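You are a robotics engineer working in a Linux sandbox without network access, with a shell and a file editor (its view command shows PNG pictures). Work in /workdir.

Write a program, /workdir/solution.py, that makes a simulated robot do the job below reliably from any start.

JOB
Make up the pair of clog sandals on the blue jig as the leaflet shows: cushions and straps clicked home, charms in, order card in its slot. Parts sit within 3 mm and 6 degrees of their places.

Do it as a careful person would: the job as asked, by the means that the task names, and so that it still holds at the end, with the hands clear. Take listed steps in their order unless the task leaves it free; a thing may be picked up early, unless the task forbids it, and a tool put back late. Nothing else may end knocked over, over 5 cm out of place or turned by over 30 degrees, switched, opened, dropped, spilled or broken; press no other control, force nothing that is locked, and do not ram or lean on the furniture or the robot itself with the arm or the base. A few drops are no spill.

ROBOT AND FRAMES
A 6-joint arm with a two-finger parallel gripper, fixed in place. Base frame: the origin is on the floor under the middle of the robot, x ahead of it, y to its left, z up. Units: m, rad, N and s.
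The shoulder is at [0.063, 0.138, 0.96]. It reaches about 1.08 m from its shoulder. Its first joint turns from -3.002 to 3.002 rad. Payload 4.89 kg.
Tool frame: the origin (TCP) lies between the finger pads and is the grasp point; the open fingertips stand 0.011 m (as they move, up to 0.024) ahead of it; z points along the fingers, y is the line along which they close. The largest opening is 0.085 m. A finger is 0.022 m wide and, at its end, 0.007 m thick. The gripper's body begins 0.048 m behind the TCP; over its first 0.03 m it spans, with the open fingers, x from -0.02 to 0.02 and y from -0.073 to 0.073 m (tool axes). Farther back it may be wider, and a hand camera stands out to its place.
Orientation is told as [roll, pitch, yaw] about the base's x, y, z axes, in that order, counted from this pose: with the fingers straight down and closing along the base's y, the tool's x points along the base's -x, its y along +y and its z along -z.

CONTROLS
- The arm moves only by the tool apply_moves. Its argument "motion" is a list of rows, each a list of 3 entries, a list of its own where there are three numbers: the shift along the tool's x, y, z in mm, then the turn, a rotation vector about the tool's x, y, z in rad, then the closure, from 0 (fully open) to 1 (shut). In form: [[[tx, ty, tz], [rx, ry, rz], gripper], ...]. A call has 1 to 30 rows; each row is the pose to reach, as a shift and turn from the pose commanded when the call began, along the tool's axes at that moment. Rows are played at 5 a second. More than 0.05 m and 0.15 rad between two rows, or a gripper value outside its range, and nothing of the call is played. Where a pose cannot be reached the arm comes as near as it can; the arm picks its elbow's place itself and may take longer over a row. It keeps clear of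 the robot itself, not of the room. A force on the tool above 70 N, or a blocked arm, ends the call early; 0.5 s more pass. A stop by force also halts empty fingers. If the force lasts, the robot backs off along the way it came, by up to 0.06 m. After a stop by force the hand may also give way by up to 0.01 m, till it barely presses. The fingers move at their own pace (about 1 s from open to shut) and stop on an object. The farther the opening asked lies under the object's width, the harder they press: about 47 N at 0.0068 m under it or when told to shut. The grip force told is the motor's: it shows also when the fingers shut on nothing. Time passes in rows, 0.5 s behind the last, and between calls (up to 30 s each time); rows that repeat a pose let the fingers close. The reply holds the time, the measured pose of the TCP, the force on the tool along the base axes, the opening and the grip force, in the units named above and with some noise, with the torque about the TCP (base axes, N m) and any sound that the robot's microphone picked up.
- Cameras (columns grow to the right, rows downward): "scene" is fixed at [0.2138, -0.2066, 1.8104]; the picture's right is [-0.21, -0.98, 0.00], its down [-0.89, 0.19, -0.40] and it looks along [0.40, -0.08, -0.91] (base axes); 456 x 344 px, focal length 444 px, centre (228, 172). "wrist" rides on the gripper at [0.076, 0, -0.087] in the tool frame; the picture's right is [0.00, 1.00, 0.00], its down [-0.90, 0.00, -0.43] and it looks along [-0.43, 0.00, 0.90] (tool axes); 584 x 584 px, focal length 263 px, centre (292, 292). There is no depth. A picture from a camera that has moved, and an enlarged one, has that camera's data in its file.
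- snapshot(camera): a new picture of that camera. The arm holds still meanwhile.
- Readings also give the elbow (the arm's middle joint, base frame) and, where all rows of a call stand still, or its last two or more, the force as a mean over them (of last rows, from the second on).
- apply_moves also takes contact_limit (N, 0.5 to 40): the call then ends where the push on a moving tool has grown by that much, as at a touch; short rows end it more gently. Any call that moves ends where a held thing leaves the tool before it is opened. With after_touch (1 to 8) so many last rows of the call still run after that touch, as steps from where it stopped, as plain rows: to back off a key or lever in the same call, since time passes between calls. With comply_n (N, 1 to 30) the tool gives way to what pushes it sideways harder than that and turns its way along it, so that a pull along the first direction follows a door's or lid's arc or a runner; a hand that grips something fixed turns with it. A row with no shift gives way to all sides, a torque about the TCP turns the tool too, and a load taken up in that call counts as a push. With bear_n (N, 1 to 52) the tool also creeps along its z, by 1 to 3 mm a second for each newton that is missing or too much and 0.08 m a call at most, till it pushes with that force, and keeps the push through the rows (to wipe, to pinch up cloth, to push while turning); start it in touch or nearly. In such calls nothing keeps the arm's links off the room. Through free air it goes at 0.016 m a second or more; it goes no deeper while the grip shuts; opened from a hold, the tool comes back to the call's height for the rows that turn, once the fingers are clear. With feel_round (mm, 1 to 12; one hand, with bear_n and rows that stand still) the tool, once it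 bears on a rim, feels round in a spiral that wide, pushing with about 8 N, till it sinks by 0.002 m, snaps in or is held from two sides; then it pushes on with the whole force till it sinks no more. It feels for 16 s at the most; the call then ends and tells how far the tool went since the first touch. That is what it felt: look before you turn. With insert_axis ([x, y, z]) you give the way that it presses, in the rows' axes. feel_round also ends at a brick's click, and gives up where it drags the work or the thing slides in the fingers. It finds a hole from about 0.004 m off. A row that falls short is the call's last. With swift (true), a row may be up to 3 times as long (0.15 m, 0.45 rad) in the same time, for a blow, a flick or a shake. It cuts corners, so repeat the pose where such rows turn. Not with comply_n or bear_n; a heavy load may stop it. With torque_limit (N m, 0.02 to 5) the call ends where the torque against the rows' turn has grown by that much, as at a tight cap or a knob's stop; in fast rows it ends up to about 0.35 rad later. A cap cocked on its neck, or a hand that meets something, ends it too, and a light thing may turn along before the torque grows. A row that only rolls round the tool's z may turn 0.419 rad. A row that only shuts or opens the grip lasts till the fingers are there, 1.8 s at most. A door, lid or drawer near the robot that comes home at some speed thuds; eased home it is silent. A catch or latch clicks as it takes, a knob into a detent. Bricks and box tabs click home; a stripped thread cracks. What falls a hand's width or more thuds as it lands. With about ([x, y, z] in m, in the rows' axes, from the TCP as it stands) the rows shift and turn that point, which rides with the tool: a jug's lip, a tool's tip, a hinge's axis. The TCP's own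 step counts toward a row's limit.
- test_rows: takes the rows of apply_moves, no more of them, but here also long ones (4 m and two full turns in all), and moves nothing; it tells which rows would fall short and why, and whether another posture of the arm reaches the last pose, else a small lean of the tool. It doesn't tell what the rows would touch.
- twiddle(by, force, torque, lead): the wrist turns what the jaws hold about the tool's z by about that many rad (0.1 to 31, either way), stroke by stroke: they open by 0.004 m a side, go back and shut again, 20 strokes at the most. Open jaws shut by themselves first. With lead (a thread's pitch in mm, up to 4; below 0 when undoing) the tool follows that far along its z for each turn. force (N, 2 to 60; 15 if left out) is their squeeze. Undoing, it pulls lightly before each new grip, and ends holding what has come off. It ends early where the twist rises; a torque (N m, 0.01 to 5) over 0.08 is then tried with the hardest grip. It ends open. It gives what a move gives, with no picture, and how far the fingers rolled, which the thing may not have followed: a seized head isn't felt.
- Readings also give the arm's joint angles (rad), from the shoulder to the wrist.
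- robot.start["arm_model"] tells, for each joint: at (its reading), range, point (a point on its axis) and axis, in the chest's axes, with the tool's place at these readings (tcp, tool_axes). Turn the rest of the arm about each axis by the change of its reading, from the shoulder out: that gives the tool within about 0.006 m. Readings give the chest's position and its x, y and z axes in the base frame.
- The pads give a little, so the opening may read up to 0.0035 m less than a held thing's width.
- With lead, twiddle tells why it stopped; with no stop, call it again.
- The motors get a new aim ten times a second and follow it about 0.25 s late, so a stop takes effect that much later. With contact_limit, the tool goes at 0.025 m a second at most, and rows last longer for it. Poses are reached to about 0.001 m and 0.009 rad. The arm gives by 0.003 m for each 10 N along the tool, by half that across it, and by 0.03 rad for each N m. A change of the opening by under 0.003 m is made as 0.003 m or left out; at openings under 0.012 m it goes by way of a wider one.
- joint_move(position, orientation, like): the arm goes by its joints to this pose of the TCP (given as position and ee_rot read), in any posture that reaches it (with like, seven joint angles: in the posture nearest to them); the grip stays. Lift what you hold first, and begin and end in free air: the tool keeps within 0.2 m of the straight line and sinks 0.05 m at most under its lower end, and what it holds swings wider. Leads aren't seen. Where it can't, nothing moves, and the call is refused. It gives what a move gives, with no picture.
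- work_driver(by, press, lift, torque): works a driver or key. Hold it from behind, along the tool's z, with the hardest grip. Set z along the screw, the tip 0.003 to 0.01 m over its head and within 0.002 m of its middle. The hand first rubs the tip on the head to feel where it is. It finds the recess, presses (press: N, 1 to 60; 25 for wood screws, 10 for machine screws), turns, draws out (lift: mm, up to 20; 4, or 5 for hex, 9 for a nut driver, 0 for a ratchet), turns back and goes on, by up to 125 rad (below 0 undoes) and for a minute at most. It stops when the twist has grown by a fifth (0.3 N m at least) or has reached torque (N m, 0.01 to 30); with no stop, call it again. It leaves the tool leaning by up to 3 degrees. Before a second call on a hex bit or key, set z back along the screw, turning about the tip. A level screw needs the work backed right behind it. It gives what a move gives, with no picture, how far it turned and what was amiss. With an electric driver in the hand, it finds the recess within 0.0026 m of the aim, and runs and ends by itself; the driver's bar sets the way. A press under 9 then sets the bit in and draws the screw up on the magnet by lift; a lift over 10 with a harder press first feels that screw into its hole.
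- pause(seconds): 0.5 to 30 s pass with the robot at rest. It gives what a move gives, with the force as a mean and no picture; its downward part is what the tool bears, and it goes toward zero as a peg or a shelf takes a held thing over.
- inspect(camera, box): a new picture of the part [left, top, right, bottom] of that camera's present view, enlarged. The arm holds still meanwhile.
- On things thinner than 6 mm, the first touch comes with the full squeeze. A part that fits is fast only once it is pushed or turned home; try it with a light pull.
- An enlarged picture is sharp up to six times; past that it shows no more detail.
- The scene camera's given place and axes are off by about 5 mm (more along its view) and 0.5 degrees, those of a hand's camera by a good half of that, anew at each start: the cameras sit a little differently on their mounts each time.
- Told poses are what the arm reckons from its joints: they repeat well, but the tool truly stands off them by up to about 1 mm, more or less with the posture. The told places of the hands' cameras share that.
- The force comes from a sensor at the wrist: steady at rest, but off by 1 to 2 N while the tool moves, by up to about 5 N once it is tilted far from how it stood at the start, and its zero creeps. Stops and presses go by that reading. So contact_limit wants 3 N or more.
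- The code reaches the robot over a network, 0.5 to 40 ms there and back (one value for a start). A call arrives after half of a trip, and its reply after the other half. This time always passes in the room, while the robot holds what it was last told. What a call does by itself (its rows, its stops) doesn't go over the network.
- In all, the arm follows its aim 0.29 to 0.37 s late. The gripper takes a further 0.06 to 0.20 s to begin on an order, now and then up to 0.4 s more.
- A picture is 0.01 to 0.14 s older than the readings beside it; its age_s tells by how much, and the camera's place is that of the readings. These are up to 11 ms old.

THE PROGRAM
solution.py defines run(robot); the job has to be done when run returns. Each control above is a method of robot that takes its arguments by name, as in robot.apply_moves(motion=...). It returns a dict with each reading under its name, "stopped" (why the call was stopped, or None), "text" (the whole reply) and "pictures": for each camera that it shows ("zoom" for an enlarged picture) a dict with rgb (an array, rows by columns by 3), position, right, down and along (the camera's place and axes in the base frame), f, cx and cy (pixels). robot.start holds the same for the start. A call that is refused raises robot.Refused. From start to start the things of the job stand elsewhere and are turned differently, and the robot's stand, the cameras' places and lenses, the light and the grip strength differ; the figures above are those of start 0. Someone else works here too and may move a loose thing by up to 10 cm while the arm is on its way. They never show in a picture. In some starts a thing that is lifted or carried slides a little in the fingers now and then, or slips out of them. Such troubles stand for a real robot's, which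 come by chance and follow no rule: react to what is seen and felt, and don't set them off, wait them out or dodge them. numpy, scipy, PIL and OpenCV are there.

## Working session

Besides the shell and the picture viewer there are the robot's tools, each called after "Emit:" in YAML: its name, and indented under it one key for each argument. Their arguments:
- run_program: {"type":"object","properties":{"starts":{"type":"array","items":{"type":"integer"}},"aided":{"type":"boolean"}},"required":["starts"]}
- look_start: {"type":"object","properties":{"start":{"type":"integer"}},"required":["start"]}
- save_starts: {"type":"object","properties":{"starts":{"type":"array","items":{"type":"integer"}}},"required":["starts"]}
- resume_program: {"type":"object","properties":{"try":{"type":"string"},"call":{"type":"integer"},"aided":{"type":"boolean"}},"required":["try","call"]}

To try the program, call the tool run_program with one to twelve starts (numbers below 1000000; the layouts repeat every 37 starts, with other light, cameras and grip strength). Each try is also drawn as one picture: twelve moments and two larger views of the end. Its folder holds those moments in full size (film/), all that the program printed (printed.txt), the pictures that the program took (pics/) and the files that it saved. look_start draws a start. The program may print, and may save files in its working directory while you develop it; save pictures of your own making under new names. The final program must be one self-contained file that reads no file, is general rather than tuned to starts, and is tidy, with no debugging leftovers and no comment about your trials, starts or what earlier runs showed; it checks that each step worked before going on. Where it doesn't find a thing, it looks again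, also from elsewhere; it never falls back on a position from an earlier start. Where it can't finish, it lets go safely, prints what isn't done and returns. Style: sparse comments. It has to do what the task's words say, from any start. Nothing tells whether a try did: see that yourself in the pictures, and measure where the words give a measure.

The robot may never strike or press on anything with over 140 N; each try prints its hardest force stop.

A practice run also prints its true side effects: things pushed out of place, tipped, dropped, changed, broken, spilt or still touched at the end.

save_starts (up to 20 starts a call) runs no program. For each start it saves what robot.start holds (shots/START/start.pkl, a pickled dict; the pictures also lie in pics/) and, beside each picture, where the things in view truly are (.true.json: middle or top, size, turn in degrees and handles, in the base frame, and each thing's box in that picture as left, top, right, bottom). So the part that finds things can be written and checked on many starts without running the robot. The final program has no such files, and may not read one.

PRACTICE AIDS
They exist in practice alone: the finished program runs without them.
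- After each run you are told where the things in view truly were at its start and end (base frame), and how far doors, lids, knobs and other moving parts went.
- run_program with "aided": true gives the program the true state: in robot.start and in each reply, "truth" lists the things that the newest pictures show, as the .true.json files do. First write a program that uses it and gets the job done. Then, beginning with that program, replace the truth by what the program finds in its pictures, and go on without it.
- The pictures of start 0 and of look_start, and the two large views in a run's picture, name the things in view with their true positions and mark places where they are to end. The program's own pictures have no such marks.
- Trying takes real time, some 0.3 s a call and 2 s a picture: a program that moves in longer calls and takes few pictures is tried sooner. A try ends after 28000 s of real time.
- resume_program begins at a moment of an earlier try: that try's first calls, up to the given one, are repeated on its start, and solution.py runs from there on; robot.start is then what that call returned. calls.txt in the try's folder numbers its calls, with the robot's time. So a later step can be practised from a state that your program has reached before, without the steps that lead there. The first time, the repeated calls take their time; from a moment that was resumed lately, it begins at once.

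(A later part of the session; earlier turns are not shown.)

Emit:
run_program:
  starts: [1,4,5]
  aided: true

```text
start 1: the program ran to its end; ended at 1353 s after 746 calls; force stops 0; side effects: none; picture: runs/016_start1/film.png
truly, at the start (base frame, m): pinned heel tip middle [0.653, 0.009, 0.771], turned 142.0 degrees; clog heel middle [0.713, 0.069, 0.757], turned 129.0 degrees; left clog sole middle [0.615, -0.127, 0.769], turned -45.0 degrees; daisy charm middle [0.774, -0.081, 0.759], turned 174.0 degrees; daisy charm middle [0.941, -0.151, 0.75], turned -36.0 degrees; stud charm middle [0.766, -0.008, 0.759], turned -117.0 degrees; pinned heel tip middle [0.177, -0.431, 0.771], turned -10.0 degrees; clog heel middle [0.251, -0.477, 0.757], turned -45.0 degrees; right clog sole middle [0.332, -0.41, 0.769], turned -45.0 degrees; daisy charm middle [0.173, -0.584, 0.759], turned 163.0 degrees; daisy charm middle [0.193, -0.548, 0.759], turned -50.0 degrees; stud charm middle [0.313, -0.501, 0.759], turned 78.0 degrees; order card middle [0.457, -0.534, 0.774], turned -135.0 degrees; heel cushion middle [0.661, 0.141, 0.751], turned -136.0 degrees; heel cushion middle [0.078, -0.455, 0.753], turned 91.0 degrees; toe strap middle [0.824, -0.237, 0.76], turned -45.0 degrees
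truly, at the end (base frame, m): pinned heel tip middle [0.463, -0.181, 0.785], turned -45.0 degrees; clog heel middle [0.462, -0.181, 0.779], turned -44.0 degrees; left clog sole middle [0.526, -0.242, 0.783], turned -44.0 degrees; daisy charm middle [0.585, -0.284, 0.817], turned -134.0 degrees; daisy charm middle [0.567, -0.304, 0.817], turned -175.0 degrees; stud charm middle [0.546, -0.256, 0.827], turned -14.0 degrees; pinned heel tip middle [0.385, -0.261, 0.785], turned -45.0 degrees; clog heel middle [0.385, -0.26, 0.779], turned -45.0 degrees; right clog sole middle [0.446, -0.324, 0.783], turned -46.0 degrees; daisy charm middle [0.489, -0.383, 0.817], turned 135.0 degrees; daisy charm middle [0.508, -0.364, 0.817], turned 44.0 degrees; stud charm middle [0.461, -0.343, 0.827], turned -179.0 degrees; order card middle [0.591, -0.386, 0.787], turned -135.0 degrees; heel cushion middle [0.463, -0.181, 0.808], turned -44.0 degrees; heel cushion middle [0.386, -0.261, 0.808], turned -47.0 degrees; toe strap middle [0.576, -0.294, 0.795], turned -44.0 degrees
The sandals are made up.

start 4: the program ran to its end; ended at 892 s after 486 calls; force stops 0; side effects: none; picture: runs/016_start4/film.png
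truly, at the start (base frame, m): pinned heel tip middle [0.701, -0.01, 0.771], turned 29.0 degrees; clog heel middle [0.613, -0.061, 0.757], turned -105.0 degrees; left clog sole middle [0.58, -0.162, 0.769], turned -45.0 degrees; daisy charm middle [0.712, -0.305, 0.759], turned -6.0 degrees; daisy charm middle [0.696, 0.09, 0.75], turned 137.0 degrees; stud charm middle [0.781, -0.274, 0.75], turned -121.0 degrees; pinned heel tip middle [0.152, -0.449, 0.771], turned -45.0 degrees; clog heel middle [0.215, -0.512, 0.757], turned -45.0 degrees; right clog sole middle [0.313, -0.452, 0.769], turned -55.0 degrees; daisy charm middle [0.126, -0.546, 0.759], turned 115.0 degrees; daisy charm middle [0.098, -0.47, 0.759], turned 43.0 degrees; stud charm middle [0.07, -0.503, 0.759], turned -54.0 degrees; order card middle [0.421, -0.57, 0.774], turned -135.0 degrees; heel cushion middle [0.607, 0.069, 0.753], turned 80.0 degrees; heel cushion middle [0.116, -0.621, 0.75], turned 120.0 degrees; toe strap middle [0.731, -0.179, 0.764], turned 60.0 degrees
truly, at the end (base frame, m): clog heel middle [0.429, -0.215, 0.779], turned -44.0 degrees; left clog sole middle [0.58, -0.162, 0.769], turned -45.0 degrees; daisy charm middle [0.712, -0.305, 0.759], turned -6.0 degrees; daisy charm middle [0.696, 0.09, 0.75], turned 137.0 degrees; stud charm middle [0.781, -0.274, 0.75], turned -121.0 degrees; pinned heel tip middle [0.332, -0.309, 0.791], turned -43.0 degrees; clog heel middle [0.37, -0.305, 0.801], turned -72.0 degrees; right clog sole middle [0.313, -0.452, 0.769], turned -55.0 degrees; daisy charm middle [0.126, -0.546, 0.759], turned 115.0 degrees; daisy charm middle [0.098, -0.47, 0.759], turned 43.0 degrees; stud charm middle [0.07, -0.503, 0.759], turned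 -54.0 degrees; order card middle [0.421, -0.569, 0.774], turned -135.0 degrees; heel cushion middle [0.607, 0.069, 0.753], turned 80.0 degrees; heel cushion middle [0.115, -0.621, 0.75], turned 121.0 degrees; toe strap middle [0.731, -0.179, 0.764], turned 61.0 degrees; toe strap middle [0.275, -0.622, 0.764], turned -105.0 degrees
Stopped: the right heel could not be fitted
Not done: right heel, left sole, right sole, left cushion, right cushion, left toe strap, right toe strap, left instep strap, right instep strap, left daisy 1, left daisy 2, right daisy 1, right daisy 2, left stud, right stud, order card

start 5: the program ran to its end; ended at 1820 s after 1060 calls; force stops 0; side effects: none; picture: runs/016_start5/film.png
truly, at the start (base frame, m): pinned heel tip middle [0.744, -0.043, 0.769], turned 155.0 degrees; clog heel middle [0.559, -0.081, 0.757], turned -67.0 degrees; left clog sole middle [0.58, -0.233, 0.769], turned -45.0 degrees; daisy charm middle [0.614, 0.028, 0.748], turned -22.0 degrees; daisy charm middle [0.871, -0.236, 0.759], turned -137.0 degrees; stud charm middle [0.722, -0.121, 0.759], turned -17.0 degrees; pinned heel tip middle [0.212, -0.6, 0.771], turned -35.0 degrees; clog heel middle [0.098, -0.676, 0.754], turned 57.0 degrees; right clog sole middle [0.297, -0.516, 0.769], turned -45.0 degrees; daisy charm middle [0.081, -0.537, 0.759], turned 37.0 degrees; stud charm middle [0.166, -0.486, 0.759], turned 104.0 degrees; order card middle [0.421, -0.641, 0.774], turned -135.0 degrees; heel cushion middle [0.613, -0.007, 0.753], turned -140.0 degrees; heel cushion middle [0.036, -0.597, 0.753], turned 8.0 degrees; toe strap middle [0.687, -0.154, 0.764], turned -130.0 degrees; toe strap middle [0.244, -0.747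, 0.769], turned -40.0 degrees
truly, at the end (base frame, m): pinned heel tip middle [0.35, -0.365, 0.785], turned -45.0 degrees; clog heel middle [0.429, -0.287, 0.779], turned -45.0 degrees; left clog sole middle [0.491, -0.348, 0.783], turned -45.0 degrees; daisy charm middle [0.531, -0.411, 0.817], turned -134.0 degrees; daisy charm middle [0.55, -0.392, 0.817], turned -135.0 degrees; stud charm middle [0.511, -0.362, 0.827], turned -4.0 degrees; pinned heel tip middle [0.428, -0.287, 0.785], turned -43.0 degrees; clog heel middle [0.351, -0.365, 0.779], turned -43.0 degrees; right clog sole middle [0.413, -0.427, 0.783], turned -44.0 degrees; daisy charm middle [0.476, -0.466, 0.817], turned 45.0 degrees; daisy charm middle [0.457, -0.485, 0.817], turned -89.0 degrees; stud charm middle [0.427, -0.447, 0.827], turned -152.0 degrees; order card middle [0.555, -0.491, 0.787], turned -135.0 degrees; heel cushion middle [0.428, -0.287, 0.808], turned -45.0 degrees; heel cushion middle [0.351, -0.365, 0.808], turned 136.0 degrees; toe strap middle [0.54, -0.401, 0.795], turned -45.0 degrees
The sandals are made up.
```

```bash
cd /workdir; ls runs; wc -l dev/*.py
```

```text
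002_start1
003_start0
004_start0
005_start0
006_start0
007_start0
008_start0
009_start13
009_start2
010_start0
010_start1
010_start2
010_start3
010_start4
010_start5
010_start6
010_start7
010_start8
010_start9
011_start3
012_start3
013_start3
014_start0
014_start1
014_start2
014_start4
014_start5
014_start6
015_start1
015_start5
016_start1
016_start4
016_start5
   208 dev/arm.py
    35 dev/base.py
   186 dev/bench.py
    15 dev/build.py
    13 dev/data.py
    85 dev/dbg.py
    23 dev/ex1.py
    31 dev/ex2.py
    38 dev/ex3.py
     8 dev/ex4.py
   267 dev/geom.py
   358 dev/job.py
    61 dev/mfit.py
   124 dev/models.py
    57 dev/parts.py
   180 dev/plan.py
   350 dev/scene.py
    43 dev/shots.py
    16 dev/stats.py
     4 dev/sub.py
   101 dev/survey.py
    99 dev/vision.py
  2302 total
```

```bash
cd /workdir; cat dev/job.py
```

```text
from bench import *

CHARM_TURNS = range(0, 360, 45)
STRAP_SEAT = 12.0


class Step:
    """One part to fit. Its seat is given on the part of an earlier step; it engages `entry` above the seat,
    may be let go `slack` above it, and may stand at any of the turns."""

    def __init__(self, name, kind, base, seat, entry, slack, turns=(0,), clicks=False):
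        self.name, self.kind, self.base, self.seat = name, kind, base, pose(seat)
        self.entry, self.slack, self.turns, self.clicks = entry, slack, turns, clicks
        self.thing, self.tries = None, 0

    def place(self, turned=0):
        """A sole has some play on its pins, and is set straight along the jig."""
        T = self.base.thing.T @ self.seat
        if self.kind.large:
            T = pose(T[:3, 3], self.base.base.thing.T[:3, :3])
        return T @ spin(EZ, turned)


def leaflet_steps():
    jig = Step('jig', JIG_KIND, None, (0, 0, 0), 0, 0)
    jig.thing, rounds = Thing(JIG_KIND, np.eye(4)), []
    for side, word, sole_kind in ((1, 'left', LEFT_SOLE), (-1, 'right', RIGHT_SOLE)):
        tip = Step(f'{word} heel tip', TIP, jig, (POCKET_X, side * POCKET_Y, JIG_TOP), 4, 1.5)
        heel = Step(f'{word} heel', HEEL, tip, (0, 0, 8), 37, 6)
        sole = Step(f'{word} sole', sole_kind, tip, (0, 0, 0), 21, 0)
        cushion = Step(f'{word} cushion', CUSHION, sole, (0, 0, 40), 5, 1.5, (0, 180), True)
        toe, instep = (Step(f'{word} {kind.name}', kind, sole, (x, -side * y, STRAP_SEAT), 10, 4, (0, 180), True)
                       for kind, (x, y, _) in ((TOE_STRAP, TOE_SLOTS), (INSTEP_STRAP, INSTEP_SLOTS)))
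        daisies = [Step(f'{word} daisy {n}', DAISY, toe, (0, y, 31.4), 8, 4, CHARM_TURNS) for n, y in ((1, 13.5), (2, -13.5))]
        stud = Step(f'{word} stud', STUD, instep, (0, 0, 41.4), 8, 4, CHARM_TURNS)
        rounds.append([[tip], [heel], [sole], [cushion], [toe], [instep], daisies, [stud]])
    card = Step('order card', CARD, jig, (CARD_X, 0, 18), 11, 4)
    return [step for left, right in zip(*rounds) for step in left + right] + [card]


def misplacement(kind, A, B):
    """How far a part's middle lies from where it should, and by how many degrees it is turned."""
    turned = angle(A[:3, 2], B[:3, 2]) if kind.small else np.degrees(np.linalg.norm(offset(A, B)[3:]))
    return np.linalg.norm(apply(A, kind.middle) - apply(B, kind.middle)), turned


class Job(Bench):
    def __init__(self, robot):
        super().__init__(robot)
        self.steps = leaflet_steps()
        self.held = self.source = self.focus = None
        STATE['job'] = self  #dbg

    def plan(self, thing, step=None):
        """A grip that takes the part to the step's seat, or else to a better place on the board."""
        kind, plan = thing.kind, None
        costs, gaps = pick_costs(self.space, kind, thing.T)
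        if step:
            plan = best_place(self.space, kind, costs, gaps, [step.place(turned) for turned in step.turns], step.slack)
        if plan is None and np.isfinite(costs).any():
            plans = (best_place(self.space, kind, costs, gaps, places, 1.0, True) for places in self.stages(kind, thing.T))
            plan = next(filter(None, plans), None)
        if plan:  #dbg
            log('plan', 'staged' if plan.staged else 'direct', 'cost', plan.cost, 'w', plan.width, 'gap', plan.gap, 'short', plan.short, 'slants', slant(thing.T @ plan.grip), slant(plan.place @ plan.grip), 'place', plan.place)  #dbg
        return plan

    def pick(self, thing, plan):
        hand, scene, kind = self.hand, self.scene, thing.kind
        opened = opening_for(plan.width, plan.gap)
        self.map_room()
        self.travel(backed(thing.T @ plan.grip, BACK_OFF), opened)
        view, others = scene.weigh(hand.look(thing.points(), 8)), scene.neighbours(kind, thing.T)
        T = refine(kind.shape, thing.T, [view], (2.5, 1.5, 1), np.array([0.8, 0.8, 0.3, 0.01, 0.01, 0.03]), others=others).T
        score = scene.judge(kind, T, [view], scene.fixed[2:] + others)
        keep('hover', [view], [Thing(kind, T, score)])  #dbg
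        log('hover', score, offset(thing.T, T)[:3], offset(thing.T, T)[3:] * 57.3)  #dbg
        if score < 0.4:
            raise Trouble(f'the {kind.name} has moved')
        thing.T = T
        stopped = hand.play(hand.line(T @ plan.grip, 5) + [T @ plan.grip], contact_limit=6)
        if not stopped:
            hand.grip(max(plan.width - (5 if kind is CUSHION else 9), 0))
        log('gripped', hand.width, 'of', plan.width, 'force', hand.reply['grasp_force'], hand.force, stopped, offset(T @ plan.grip, hand.T)[:3])  #dbg
        if stopped or not hand.holds() or not -4 < hand.width - plan.width < 3:
            hand.grip(opened)
            hand.move(backed(hand.aim, BACK_OFF), 10)
            raise Trouble(f'the fingers did not get hold of the {kind.name}')
        self.held, self.source = Thing(kind, inv(hand.T) @ T), T
        self.held.T[1, 3] = inv(plan.grip)[1, 3]
        scene.loose.remove(thing)
        self.map_room()
        check(hand.move(pose((45 if kind is HEEL else 25) * EZ) @ hand.aim, 8))

    def see_held(self):
        """Put right the held part's pose in the tool's frame."""
        hand, held, kind = self.hand, self.held, self.held.kind
        if not hand.holds():
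            raise Trouble(f'the {kind.name} has slipped out')
        view = self.scene.weigh(hand.look(apply(hand.T, held.points()), 10))
        local, pivot, shape = view.seen_from(view.tool), (finger_reach(hand.width) - 10) * EZ, kind.shape
        if kind is CUSHION:
            across = np.abs(held.T[1, :2])
            shape = cushion_shape(1 + (hand.width / (across @ [50.4, 41.8]) - 1) * (1.4 * across - 0.4) * across.max())
        lever = np.linalg.norm(held.T[:3, 3] - pivot)

        def fit(T, shift, tilt):
            spread = np.array([shift, 0.3 + 0.02 * lever, shift, 0.02, tilt, 0.02])
            return refine(shape, T, [local], (2.5, 1.5, 1, 0.6), spread, 400)

        best = fit(held.T, 0.8, 0.03)
        first = best.score  #dbg
        if best.score < 0.85:
            slid = [fit(T, 1.5, 0.05) for T in slips(shape, held.T, local, pivot)]
            best = max([best] + [other for other in slid if other.score > best.score + 0.04], key=lambda f: f.score)
        log('in hand', first, best.score, offset(held.T, best.T)[:3], offset(held.T, best.T)[3:] * 57.3)  #dbg
        keep('in hand', [view], [Thing(kind, view.tool @ best.T, best.score)])  #dbg
        held.T, held.score = best.T, best.score

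    def carry(self, place, height):
        """Bring the held part to that height over a place, however it has slid in the fingers."""
        hand = self.hand
        for _ in range(3):
            above = pose(height * EZ) @ place
            T = above @ inv(self.held.T)
            if not hand.arm.links(T, 1)[0]:
                raise Trouble(f'the {self.held.kind.name} is held too awkwardly')
            if np.linalg.norm(offset(hand.aim, T)[:2]) < 30 and np.linalg.norm(offset(hand.aim, T)[3:]) < 0.5:
                check(hand.move(T, 10))
            else:
                self.travel(T, load=apply(self.held.T, self.held.kind.dust))
            self.see_held()
            shift, turned = misplacement(self.held.kind, hand.T @ self.held.T, above)
            if shift < 4 and turned < 4:
                break

    def refit(self, thing, view, hiding=(), doubt=1.0):
        """Fit a part that stands level at a known height. Returns how well it shows."""
        others = self.scene.neighbours(thing.kind, thing.T) + list(hiding)
        spread = np.array([doubt, doubt, 0.01, 1e-4, 1e-4, doubt / thing.kind.size])
        fit = refine(thing.kind.shape, thing.T, [view], (2.5, 1.5, 1, 0.6), spread, 600, others)
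        log('refit', thing.kind.name, fit.score, fit.seen, offset(thing.T, fit.T)[:2], offset(thing.T, fit.T)[5] * 57.3, '->', fit.T[:2, 3], rotvec(fit.T)[2] * 57.3)  #dbg
        keep('refit', [view], [Thing(thing.kind, fit.T, fit.score)])  #dbg
        if fit.score > 0.45:
            thing.T = fit.T
        return fit

    def see_seat(self, step):
        if not step.kind.large:
            around = apply(step.place(), level(circle(step.kind.size / 2 + 12, n=8), step.entry * (step.kind is not HEEL)))
            view = self.hand.look(around)
            self.refit(step.base.thing, view, [(step.kind.shape, view.tool @ self.held.T)])

    def lower(self, step, place):
        """Bring the held part down into its seat. Returns whether it went in."""
        hand = self.hand
        seated = place @ inv(self.held.T)
        short = max(0, 1.2 - self.space.clearance(seated[None], hand.width, opening_for(hand.width, 3), leeway=1)[0])
        if short > step.slack + 1.5:
            raise Trouble(f'the {step.kind.name} is held too awkwardly')
        near = pose((step.entry + 2.5) * EZ) @ seated
        if hand.move(pose(3 * EZ) @ near, 5, contact_limit=5) or hand.land(near, self.held.T[:3, 3]):
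            return False
        rest = max(short, float(step.clicks))
        goal = pose((short - 1 if short > 1 else -4) * EZ) @ seated

        def is_in():
            log('   lowered', offset(seated, hand.T)[:3], 'short', short, hand.force, (hand.reply['stopped'] or '')[:60])  #dbg
            return hand.holds() and hand.T[2, 3] - seated[2, 3] < rest + min(2.5, (step.entry - rest) / 2)

        for limit in (5, 6 if step.kind is CARD else 12):
            hand.move(pose((goal[2, 3] - hand.aim[2, 3]) * EZ) @ hand.aim, 1 if step.kind is CARD else 2, contact_limit=limit)
            if is_in():
                return True
        if hand.holds():
            hand.play([hand.aim] * 3, bear_n=9, feel_round=3, insert_axis=(-hand.aim[2, :3]).tolist())
            log('   felt', hand.reply['text'].split('chest axes')[-1].partition('|')[2], hand.reply['stopped'])  #dbg
            return is_in()
        return False

    def let_go(self, back):
        hand = self.hand
        hand.grip(opening_for(hand.width, 3.5))
        self.held = None
        check(hand.move(back @ hand.aim, 10))

    def insert(self, step, plan):
        hand, kind, clicks = self.hand, step.kind, self.hand.clicks
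        turned = np.degrees(rotvec(inv(step.place()) @ plan.place)[2])
        for attempt in range(4):
            self.carry(step.place(turned), step.entry + (14 if attempt else 22))
            self.see_seat(step)
            if self.lower(step, step.place(turned)):
                break
            check(hand.move(pose(8 * EZ) @ hand.aim, 4))
        else:
            raise Trouble(f'the {kind.name} does not go in')
        thing = Thing(kind, step.place(turned))
        self.scene.loose.append(thing)
        self.let_go(pose(40 * EZ))
        self.confirm(step, thing, clicks)

    def press(self, thing, force, spot=(0, 0)):
        """Press on a part's top with the shut fingertips, up to that force or till it clicks."""
        hand, clicks = self.hand, self.hand.clicks
        top = apply(thing.T, [*spot, thing.kind.shape.vertices[:, 2].max()])
        rolls = np.radians(np.arange(-150, 151, 15))
        poses = np.array([hand.arm.with_roll(top + (finger_reach(0) + 8) * EZ, -EZ, roll) for roll in rolls])
        self.map_room(thing)
        cost = np.abs(rolls - hand.arm.roll(hand.aim)) + 10 * np.maximum(14 - self.space.clearance(poses, 0, 0), 0)
        self.map_room()
        self.travel(pose(15 * EZ) @ poses[cost.argmin()], 0)
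        check(hand.move(poses[cost.argmin()], 8))
        zero = hand.force
        hand.move(pose(-14 * EZ) @ hand.aim, 2, contact_limit=4)
        log('   touch', hand.T[2, 3] - finger_reach(0) - top[2])  #dbg
        for _ in range(16):
            push = hand.force - zero
            if hand.clicks > clicks or push[2] > force or hand.T[2, 3] < top[2] + finger_reach(0) - 7:
                break
            # The arm yields slantwise; giving way to the sideways force keeps the jig from being dragged.
            if hand.play([pose(np.r_[0.35 * push[:2], -3]) @ hand.aim]):
                break
            log('   press', hand.T[:3, 3] - top - finger_reach(0) * EZ, hand.force - zero, hand.clicks - clicks)  #dbg
        check(hand.move(pose((35 + hand.T[2, 3] - hand.aim[2, 3]) * EZ) @ hand.aim, 8))

    def sits(self, thing, place):
        """Whether the part is seen at its place; a doubt is settled from several sides."""
        thing.T = place
        fit = self.refit(thing, self.hand.look(thing.points(), 8))
        shift, turned = misplacement(thing.kind, thing.T, place)
        if fit.score > 0.65 and shift < 1.4 + thing.kind.large and turned < 3:
            return True
        views, others = self.close_ups(thing), self.scene.neighbours(thing.kind, thing.T)
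        fit = refine(thing.kind.shape, place, views, (5, 3, 2, 1.2, 0.8), np.array([3, 3, 3, 0.1, 0.1, 0.1]), 300, self.scene.fixed[2:] + others)
        thing.T = fit.T
        shift, turned = misplacement(thing.kind, thing.T, place)
        keep('sits', views, [Thing(thing.kind, fit.T, fit.score)])  #dbg
        log('sits?', fit.score, shift, turned, offset(place, fit.T)[:3])  #dbg
        if fit.score > 0.55 and shift < 2.3 + thing.kind.large / 2 and turned < 5.5:
            thing.T = pose(np.r_[fit.T[:2, 3], place[2, 3]], tipped(fit.T[:3, :3], EZ))
            return True
        return False

    def confirm(self, step, thing, clicks):
        """See that the part sits, press it home where it needs that, and count it as fitted."""
        hand, place = self.hand, thing.T
        self.focus = thing.middle
        if not self.sits(thing, place) and not (step.clicks and hand.clicks > clicks):
            lean = offset(place, thing.T)
            if step.kind is CARD or np.linalg.norm(lean[:2]) > 2 or not 0 < lean[2] < step.entry - 1.5:
                raise Trouble(f'the {step.kind.name} does not sit in its place')
            self.press(thing, 8)
            if not self.sits(thing, place):
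                raise Trouble(f'the {step.kind.name} does not sit in its place')
        if step.clicks:
            ends = [(12, 0), (-12, 0)] if step.kind is CUSHION else [(0, 17), (0, -17)]
            for spot in [(0, 0)] + ends:
                if hand.clicks == clicks:
                    self.press(thing, 55, spot)
            if hand.clicks == clicks:
                raise Trouble(f'the {step.kind.name} does not click')
        self.scene.loose.remove(thing)
        step.thing = thing
        self.scene.set_fitted(self.scene.fitted + [thing])
        self.map_room()
        if step.kind is HEEL:
            self.refit(step.base.thing, hand.look(step.base.thing.points(), 8))

    def set_down(self, place):
        hand, kind = self.hand, self.held.kind
        self.carry(place, 25)
        down = place @ inv(self.held.T)
        hand.move(pose(-3 * EZ) @ down, 2, contact_limit=3.5)
        log('set down', offset(down, hand.T)[:3])  #dbg
        thing = Thing(kind, hand.T @ self.held.T)
        self.scene.loose.append(thing)
        self.focus = thing.middle
        self.let_go(pose(25 * EZ) if abs(thing.T[2, 2]) > 0.9 else pose(-BACK_OFF * hand.aim[:3, 2]))
        self.map_room()

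    def clear_round(self, thing):
        """Move aside a loose part that keeps the fingers from this one."""
        near = [other for other in self.scene.loose if other is not thing and other.kind is not CARD
                and np.linalg.norm(other.middle - thing.middle) < (other.kind.size + thing.kind.size) / 2 + 70]
        near.sort(key=lambda other: np.linalg.norm(other.points() - thing.middle, axis=1).min())
        for blockers in [[other] for other in near] + [near]:
            self.map_room(thing, *blockers)
            if blockers and self.plan(thing):
                for other in blockers:
                    self.focus = other.middle
                    self.examine(other)
                    self.map_room(other)
                    plan = self.plan(other)
                    if plan:
                        self.pick(other, plan)
                        return self.set_down(plan.place)
        raise Trouble(f'the {thing.kind.name} cannot be taken')

    def attempt(self, step):
        things = [thing for thing in self.scene.loose if thing.kind is step.kind]
        if not things:
            self.focus = None
            return self.survey(NEAR_SIDES + ELSEWHERE)
        things.sort(key=lambda thing: np.linalg.norm(thing.middle - step.place()[:3, 3]))
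        for thing in things:
            self.focus = thing.middle
            self.examine(thing)
            self.map_room(thing)
            plan = self.plan(thing, step)
            if plan:
                self.pick(thing, plan)
                return self.set_down(plan.place) if plan.staged else self.insert(step, plan)
        self.clear_round(things[0])

    def recover(self):
        """Empty the hand, and see afresh how things lie where the trouble was."""
        hand = self.hand
        hand.rest(1.0)
        if self.held and hand.holds():
            hand.move(pose(30 * EZ) @ hand.aim, 6)
            self.map_room()
            self.set_down(self.source)
        elif self.held:
            self.focus, self.held = hand.T[:3, 3], None
        hand.move(pose(25 * EZ) @ hand.aim, 10)
        if self.focus is not None:
            self.map_room()
            self.look_round(self.focus)

    def assemble(self):
        troubled = False
        for step in self.steps:
            while step.thing is None:
                step.tries += 1
                if step.tries > 12:
                    raise Trouble(f'the {step.name} could not be fitted')
                try:
                    if troubled:
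                        self.recover()
                    troubled = False
                    log('==', step.name, step.tries)  #dbg
                    self.attempt(step)
                except Trouble as trouble:
                    log('TROUBLE', trouble)  #dbg
                    troubled = True


def run(robot):
    job = Job(robot)
    try:
        job.get_bearings()
        job.survey(NEAR_SIDES)
        job.assemble()
        job.travel(HOME, FULL_OPEN)
    except Trouble as trouble:
        print('Stopped:', trouble)
    undone = [step.name for step in job.steps if step.thing is None]
    print('Not done: ' + ', '.join(undone) if undone else 'The sandals are made up.')
```

```bash
cd /workdir; cat dev/bench.py dev/arm.py
```

```text
from survey import *

HOME = pose([0, 0, 260], DOWNWARD)
NEAR_SIDES = [(x, side * y) for side in (1, -1) for x, y in ((-90, 240), (-90, 410), (120, 410), (120, 240))[::side]]
ELSEWHERE = [(100, 0), (-110, 0), (-80, -560), (150, -560), (300, -360), (300, 360)]


class Bench:
    """Gets about over the bench and keeps track of what lies on it."""

    def __init__(self, robot):
        self.hand, self.scene, self.space = Hand(robot), Scene(), None

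    def map_room(self, *without):
        self.space = Space(self.scene, self.hand.arm, [thing for thing in self.scene.loose if thing not in without])

    def raised(self, T, height):
        T = pose(np.r_[T[:2, 3], max(T[2, 3], height)], T[:3, :3])
        inward = unit((self.hand.arm.shoulder - T[:3, 3]) * [1, 1, 0])
        for _ in range(15):
            if self.hand.arm.links(T, 0.8)[0]:
                break
            T = pose(8 * inward) @ T
        return T

    def route(self, A, B, widths, load):
        hand = self.hand
        for height in range(60, 421, 20):
            up, over = self.raised(A, height), self.raised(B, height)
            middle = hand.sweep(up, over)
            if self.space.path_clear([up] + middle, widths, load, 8):
                rise = hand.line(up, start=A) if np.linalg.norm(offset(A, up)) > 1 else []
                fall = hand.line(B, start=over) if np.linalg.norm(offset(B, over)) > 1 else []
                return rise + middle + fall
        return None

    def travel(self, T, width=None, load=None):
        """Go to T through free air."""
        hand = self.hand
        widths = (hand.width, hand.width if width is None else width)
        path = self.route(hand.aim, T, widths, load)
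        if path is None:
            home = hand.arm.with_roll(HOME[:3, 3], -EZ, hand.arm.roll(hand.aim) / 2 + hand.arm.roll(T) / 2)
            legs = self.route(hand.aim, home, widths, load), self.route(home, T, widths, load)
            if None in legs:
                raise Trouble('there is no free way')
            path = legs[0] + legs[1]
        check(hand.play(path + [T], width))
        hand.aim = hand.T

    def gaze(self, point, radius, distance, slants, earlier=(), must=None, hidden_by=None):
        """A picture of that spot from a free place, as far round as may be from the earlier ones."""
        hand, poses, sights = self.hand, [], []
        for off in np.radians(slants):
            for around in np.radians(np.arange(0, 360, 30) if off else [0]):
                axis = turn(EZ * around) @ EY
                sight = turn(axis * off) @ -EZ
                for share in (0.35, 0.7, 1.0) if off else (0,):
                    for yaw in np.radians(np.arange(0, 360, 30)):
                        R = turn(axis * off * share) @ turn(EZ * yaw) @ DOWNWARD
                        poses.append(pose(point - distance * sight - R @ hand.mount[:3, 3], R))
                        sights.append((*sight, off))
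        poses, sights = np.array(poses), np.array(sights)
        q = np.einsum('ni,nij->nj', sights[:, :3], (poses @ hand.mount)[:, :3, :3])
        across, down = np.degrees(np.arctan2(q[:, 0], q[:, 2])), np.degrees(np.arctan2(q[:, 1], q[:, 2]))
        half = np.degrees(np.arctan((must or radius) / distance))
        cost = np.abs(down + 17) / 40 + np.abs(across) / 40 + np.abs(sights[:, 3] - np.radians(slants[0])) * 5
        cost += 0.5 * np.max([down + half - 8, half - down - 47, np.abs(across) + half - 47, 0 * down], 0)
        cost += np.abs(hand.arm.roll(poses) - hand.arm.roll(hand.aim)) / 3
        cost += np.linalg.norm(poses[:, :3, 3] - hand.aim[:3, 3], axis=1) / 600
        for view in earlier:
            apart = np.degrees(np.arccos(np.clip(sights[:, :3] @ unit(point - view.T[:3, 3]), -1, 1)))
            cost += np.maximum(65 - apart, 0) / 12
        if hidden_by is not None:
            rays = point - sights[:, None, :3] * np.arange(3, 120, 3)[:, None]
            cost += 3 * (rays[..., 2] < height_at(hidden_by, rays)).any(1)
        cost[self.space.clearance(poses, 0, FULL_OPEN, 20) <= 20] = np.inf
        if np.isinf(cost.min()):
            raise Trouble('there is no place to look from')
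        self.travel(poses[cost.argmin()], FULL_OPEN)
        return self.scene.weigh(hand.look(point + np.r_[level(circle(radius, n=8), 0), [EZ * min(radius, 45)]], 3))

    def get_bearings(self):
        """Find the jig, the camera's true mount and the leaflet; the jig gives the work frame."""
        hand, scene = self.hand, self.scene
        for _ in range(3):
            jig = find_jig(hand)
            if jig is not None:
                hand.set_frame(jig)
                jig, misfit = calibrate(hand)
                hand.set_frame(jig)
                log('jig', inv(hand.base), misfit, 'mount', inv(MOUNT) @ hand.mount)  #dbg
                if misfit < 0.8:
                    break
        else:
            raise Trouble('the jig was not found')
        for y in (0, 60, -60):
            T = pose([0, y, 300], turn(-EY * 0.8) @ DOWNWARD)
            check(hand.play(hand.sweep(hand.aim, T) + [T]))
            leaflet = find_leaflet(hand.look())
            if leaflet is not None:
                scene.fix(LEAFLET, leaflet)
                break
        else:
            raise Trouble('the leaflet was not found')
        T = pose([76, 0, 290], DOWNWARD)
        check(hand.play(hand.sweep(hand.aim, T) + [T]))
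        scene.learn_light([hand.look()])
        self.map_room()

    def survey(self, spots):
        views = [self.gaze(np.array([x, y, 0.0]), 200, 390, (0, 10, 20, 30, 40), must=150) for x, y in spots]
        self.scene.review(views)
        self.map_room()
        keep('survey', views, self.scene.loose)  #dbg
        log('missing', [(k.name, self.scene.missing(k)) for k in KINDS if self.scene.missing(k)], 'least', min([(round(t.score, 2), t.kind.name) for t in self.scene.loose] or [0]))  #dbg

    def look_round(self, point, radius=140):
        views = []
        for _ in range(2):
            views.append(self.gaze(np.r_[point[:2], 0], radius + 40, 2.7 * radius, (15, 25, 35), views, radius))
        self.scene.review(views)
        self.map_room()
        keep('round', views, self.scene.loose)  #dbg
        log('missing', [(k.name, self.scene.missing(k)) for k in KINDS if self.scene.missing(k)])  #dbg

    def close_ups(self, thing):
        kind, views = thing.kind, []
        self.map_room(thing)
        hidden_by = self.space.heights
        self.map_room()
        distance, slants = (330, (20, 30, 40)) if kind.large else (165, (45, 35, 25, 12)) if kind.small else (195, (33, 43, 23, 10))
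        for _ in range(3 if kind.small else 2):
            radius = kind.size / 2 + (15 if kind.large else 28)
            views.append(self.gaze(thing.middle, radius, distance, slants, views, kind.size / 2, hidden_by))
        return views

    def examine(self, thing):
        """Look closely at a loose part and put its pose right."""
        scene, kind = self.scene, thing.kind
        views = self.close_ups(thing)
        scene.loose.remove(thing)
        found = scene.settle(kind, thing.T, views)
        if kind.small or found.score < SURE:
            for view in views[:2]:
                other = scene.identify(kind, view, view.project(thing.middle), 8 * view.scale(thing.middle), views)
                found = max(found, other, key=lambda t: t.score)
        keep('examine', views, [found])  #dbg
        log('examined', kind.name, found.score, found.T, 'tilt', angle(found.T[:3, 2], EZ), 'moved', found.middle - thing.middle)  #dbg
        if found.score < 0.5:
            scene.phantoms.append(thing)
            raise Trouble(f'the {kind.name} is not where it was seen')
        thing.T, thing.score = found.T, found.score
        scene.loose.append(thing)

    def free_spots(self, kind):
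        """Up to three roomy places on the board, the nearer the better."""
        heights, shoulder, spots = self.space.heights, self.hand.arm.shoulder, []
        flat = cv2.distanceTransform(np.uint8(np.abs(heights) < 0.5), cv2.DIST_L2, 3)
        free = cv2.distanceTransform(np.uint8(heights < 0.5), cv2.DIST_L2, 3)
        x, y = np.indices(heights.shape) + MAP_CORNER[:, None, None]
        score = np.minimum(np.minimum(free, 75), flat + 67 - kind.size / 2) - 0.03 * np.hypot(x - shoulder[0], y - shoulder[1])
        score[flat < min(kind.size / 2, 60) + 5] = -np.inf
        while len(spots) < 3 and np.isfinite(score.max()):
            i = np.unravel_index(score.argmax(), score.shape)
            spots.append(np.array([x[i], y[i], 0]))
            score[np.hypot(x - x[i], y - y[i]) < 90] = -np.inf
        return spots

    def stages(self, kind, T):
        """Ways to set a part down on the board, grouped by stance, the handiest stance first."""
        tilt, spots = angle(T[:3, 2], EZ), self.free_spots(kind)
        if kind.small:
            ups = np.array(charm_ups(45, 82, tilt)[:3 if tilt > 120 else 2 if tilt > 60 else 1])
            ups = ups @ turn(EZ * np.arctan2(T[2, 1], T[2, 0])).T
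        else:
            ups = [EZ] + [R[2] for R in kind.stances(T[:3, :3]) if R[2, 2] < 0.9]
        for up in ups:
            places = []
            for spot in spots:
                for yaw in range(0, 360, 30):
                    R = turn(EZ * np.radians(yaw)) @ tipped(np.eye(3), up)
                    place = self.scene.rest(kind, pose(spot - R @ kind.middle, R))
                    if np.abs(height_at(self.space.roomy, apply(place, kind.dust))).max() < 0.5:
                        places.append(place)
            yield places
from scene import *

DOWNWARD = np.diag([-1.0, 1.0, -1.0])
MOUNT = pose([76.32, 0, -86.75], np.array([[0, 1, 0], [-0.90259, 0, -0.43051], [-0.43051, 0, 0.90259]]).T)
FULL_OPEN = 85.2
ROLL_LIMIT, SWING_LIMIT = 2.98, 1.8


class Trouble(Exception):
    """Something went wrong; the step can be begun again."""


def check(stopped):
    if stopped:
        raise Trouble(stopped)


def finger_reach(width):
    """How far the fingertips stand ahead of the TCP at that opening."""
    return np.interp(width, [0, 10, 21, 32, 42, 53, 64, 75, 85.2], [24, 24.3, 24.1, 23.6, 22.6, 20.8, 18.2, 15, 11.2])


def pads_shape(width):
    bend = np.radians(np.linspace(0, 90, 5))
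    corner = np.c_[6.3 + 4.7 * np.cos(bend), 4.7 * np.sin(bend) - 4.7]
    x, z = np.r_[[(11, -37.4)], corner, corner[::-1] * [-1, 1], [(-11, -37.4)]].T
    shape = Shape()
    for side in (-1, 1):
        shape.loft([np.c_[x, np.full(len(x), side * (width / 2 + t)), z + finger_reach(width)] for t in (0, 6.55)], BLACK)
    return shape.done()


def linkage_shape(width):
    """The rest of the gripper, roughly, as far as it can hide things from the wrist camera."""
    shape, h, tip = Shape(), width / 2, finger_reach(width)
    for s in (-1, 1):
        shape.box(-8.5, 8.5, s * (h + 6.7), s * (h + 15), tip - 45, tip - 9)
        shape.box(-14, 14, s * (h + 1.5), s * (h + 34), tip - 75, tip - 37.6)
        shape.loft([level(rectangle(-20.5, 20.5, s * y - 8.5, s * y + 8.5), z) for y, z in ((13, -80), (h + 8, tip - 38))])
    return shape.box(-32, 32, -40, 40, -84, -64).done()


def picture_pose(picture):
    axes = np.array([picture['right'], picture['down'], picture['along']], float).T
    return pose(np.array(picture['position']) * 1000, Rotation.from_matrix(axes).as_matrix())


class Kinematics:
    """The arm in its elbow-up posture. All functions take poses in the work frame, one or many."""

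    UPPER, FORE, SIDE, WRIST, HAND = 425.0, 392.0, 134.0, 100.0, 242.0

    def __init__(self, start):
        self.shoulder = (np.array(start['chest position']) + start['arm_model']['point'][0]) * 1000
        self.left, self.shunned = EY, []

    def frame(self, tcp, z):
        centre = tcp - self.HAND * z
        d = centre - self.shoulder
        span = np.maximum(np.hypot(d[..., 0], d[..., 1]), self.SIDE + 1)
        swing = np.arctan2(d[..., 1], d[..., 0]) - np.arcsin(self.SIDE / span)
        left = np.stack([-np.sin(swing), np.cos(swing), 0 * swing], -1)
        return centre, left, unit(np.cross(left, z))

    def roll(self, T):
        back = self.frame(T[..., :3, 3], T[..., :3, 2])[2]
        return np.arctan2(-(back * T[..., :3, 1]).sum(-1), (back * T[..., :3, 0]).sum(-1))

    def with_roll(self, tcp, z, roll):
        z = unit(z)
        x = turn(z * roll) @ self.frame(tcp, z)[2]
        return pose(tcp, np.c_[x, np.cross(z, x), z])

    def links(self, T, leeway=0.0):
        """Whether the pose is in reach, and points along the wrist and forearm. Leeway 1 uses up half the margins."""
        z = T[..., :3, 2]
        centre, left, back = self.frame(T[..., :3, 3], z)
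        knuckle = centre + self.WRIST * back
        wrist = knuckle - self.SIDE * left
        span = np.linalg.norm(wrist - self.shoulder, axis=-1, keepdims=True)
        ahead = (wrist - self.shoulder) / span
        along = (span ** 2 + self.UPPER ** 2 - self.FORE ** 2) / (2 * span)
        elbow = self.shoulder + ahead * along + np.cross(ahead, left) * np.sqrt(np.maximum(self.UPPER ** 2 - along ** 2, 0))
        ok = (span[..., 0] < self.UPPER + self.FORE - 6 + 3 * leeway) & (span[..., 0] > 260 - 10 * leeway)
        ok &= (np.abs(self.roll(T)) < ROLL_LIMIT + 0.035 * leeway) & (np.abs((left * z).sum(-1)) < 0.93 + 0.02 * leeway)
        ok &= left @ self.left > np.cos(SWING_LIMIT + 0.025 * leeway)
        for P in self.shunned if not leeway else ():
            ok &= (np.linalg.norm(T[..., :3, 3] - P[:3, 3], axis=-1) > 40) | ((T[..., :3, :3] * P[:3, :3]).sum((-1, -2)) < 2.9)
        points = [centre + 70 * z, centre, centre - 20 * back, knuckle, knuckle + 25 * back, wrist, wrist - 20 * left]
        return ok, np.stack(points + [wrist + k * (elbow - wrist) for k in (0.2, 0.4)], -2)


class Hand:
    """Moves the tool and takes pictures. Poses are in millimetres, in the work frame."""

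    def __init__(self, robot):
        self.robot, self.arm = robot, Kinematics(robot.start)
        self.base, self.mount, self.told_error = np.eye(4), MOUNT, np.zeros(6)
        self.asked, self.clicks = FULL_OPEN, 0
        self.read(robot.start)
        self.aim = self.T

    def set_frame(self, T):
        """Make T, given in the present work frame, the new work frame."""
        self.base, self.T, self.aim = (inv(T) @ A for A in (self.base, self.T, self.aim))
        self.arm.shoulder, self.arm.left = apply(inv(T), self.arm.shoulder), self.arm.left @ T[:3, :3]
        self.told_error = (self.told_error.reshape(2, 3) @ T[:3, :3]).ravel()

    def read(self, reply):
        self.reply = reply
        R = Rotation.from_euler('xyz', reply['ee_rot']).as_matrix() @ DOWNWARD
        self.T = self.base @ pose(np.array(reply['position']) * 1000, R)
        self.force = self.base[:3, :3] @ reply.get('mean force', reply['ft_force'])
        self.width = reply['grip_width'] * 1000
        return self.listen(reply)

    def listen(self, reply):
        sounds = reply.get('text', '').partition('heard:')[2]
        self.clicks += 'snap' in sounds or 'click' in sounds
        return reply

    def play(self, poses, width=None, **options):
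        """Run through the poses. Returns why the robot stopped early, or None."""
        self.asked = self.asked if width is None else width
        closure = float(np.clip(1 - self.asked / FULL_OPEN, 0, 1))
        for i in range(0, len(poses), 30):
            chunk, back = poses[i:i + 30], inv(self.aim)
            rows = [[(back @ T)[:3, 3].tolist(), rotvec(back @ T).tolist(), closure] for T in chunk]
            try:
                reply = self.read(self.robot.apply_moves(motion=rows, **options))
            except self.robot.Refused as refusal:
                raise Trouble(f'a move was refused: {refusal}')
            short = np.linalg.norm(offset(self.T, chunk[-1]) * [1, 1, 1, 200, 200, 200]) > (3 if 'out of reach' in reply['text'] else 30)
            if short and not reply['stopped']:
                self.arm.shunned.append(poses[-1])
            if reply['stopped'] or short or 'bear_n' in options:
                self.aim = self.T
                return reply['stopped'] or ('the arm fell short' if short else None)
            self.aim = chunk[-1]
        return None

    def line(self, T, step=35.0, start=None):
        start = self.aim if start is None else start
        change = offset(start, T)
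        n = int(max(1, np.ceil(np.linalg.norm(change[:3]) / step), np.ceil(np.linalg.norm(change[3:]) / 0.12)))
        return [nudge(start, change * (i + 1) / n) for i in range(n)]

    def sweep(self, A, B, step=40.0):
        """Poses from A to B that keep the last joint within its range."""
        roll_a, roll_b = self.arm.roll(A), self.arm.roll(B)
        turned = abs(roll_b - roll_a) + np.radians(angle(A[:3, 2], B[:3, 2]))
        n = int(max(1, np.ceil(np.linalg.norm(B[:3, 3] - A[:3, 3]) / step), np.ceil(turned / 0.13)))
        while n < 200:
            path = [self.arm.with_roll(*(a + (b - a) * i / n for a, b in ((A[:3, 3], B[:3, 3]), (A[:3, 2], B[:3, 2]), (roll_a, roll_b))))
                    for i in range(n + 1)]
            if all(np.linalg.norm(offset(P, Q)[3:]) < 0.145 for P, Q in zip(path, path[1:])):
                return path[1:]
            n += 1 + n // 8
        raise Trouble('the wrist cannot turn that way')

    def land(self, T, point):
        """Bring a point of the tool's frame to just where it is at T.
        Small corrections drown in the joints' play, so each is made by a hop that moves them all."""
        out = unit((T[:3, 3] - self.arm.shoulder) * [1, 1, 0])
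        aside = out + np.cross(EZ, out) + EZ
        hop = nudge(T, np.r_[3 * aside + EZ, 0.012 * aside])
        for attempt in range(5):
            stopped = self.play([hop, hop, T, T])
            miss, twist = apply(self.T, point) - apply(T, point), offset(T, self.T)[3:]
            if stopped or (np.linalg.norm(miss[:2]) < 0.3 + 0.05 * attempt and np.linalg.norm(twist) < 0.009):
                break
            self.aim = nudge(self.aim, 0.6 * offset(T, self.T))
        log('   landed', attempt, miss, twist * 57.3)  #dbg
        return stopped

    def move(self, T, step=35.0, **options):
        return self.play(self.line(T, step), **options)

    def grip(self, width):
        return self.play([self.aim] * 2, width)

    def rest(self, seconds=0.5):
        return self.read(self.robot.pause(seconds=seconds))

    def holds(self):
        return self.width > self.asked + 0.9

    def look(self, points=None, margin=0.0):
        """A wrist picture, enlarged to the given points with that margin in millimetres."""
        if points is None:
            picture = self.listen(self.robot.snapshot(camera='wrist'))['pictures']['wrist']
        else:
            first = self.robot.start['pictures']['wrist']
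            size = first['rgb'].shape[0]
            q = apply(inv(self.T @ self.mount), np.reshape(points, (-1, 3)))
            depth = np.maximum(q[:, 2:], 20)
            pixels, pad = q[:, :2] / depth * first['f'] + [first['cx'], first['cy']], margin * first['f'] / depth
            low, high = np.clip((pixels - pad).min(0), 0, size), np.clip((pixels + pad).max(0), 0, size)
            side = int(np.clip((high - low).max(), size / 6 + 1, size))
            left, top = np.clip((low + high - side) / 2, 0, size - side).astype(int).tolist()
            picture = self.listen(self.robot.inspect(camera='wrist', box=[left, top, left + side, top + side]))['pictures']['zoom']
        told = self.base @ picture_pose(picture) @ inv(MOUNT)
        tool = nudge(told, -self.told_error)
        view = View(picture, tool @ self.mount)
        view.tool, view.told_error = tool, offset(self.T, told)
        view.width = self.width  #dbg
        view.blockers = [(pads_shape(self.width), tool), (linkage_shape(self.width), tool)]
        return view
```

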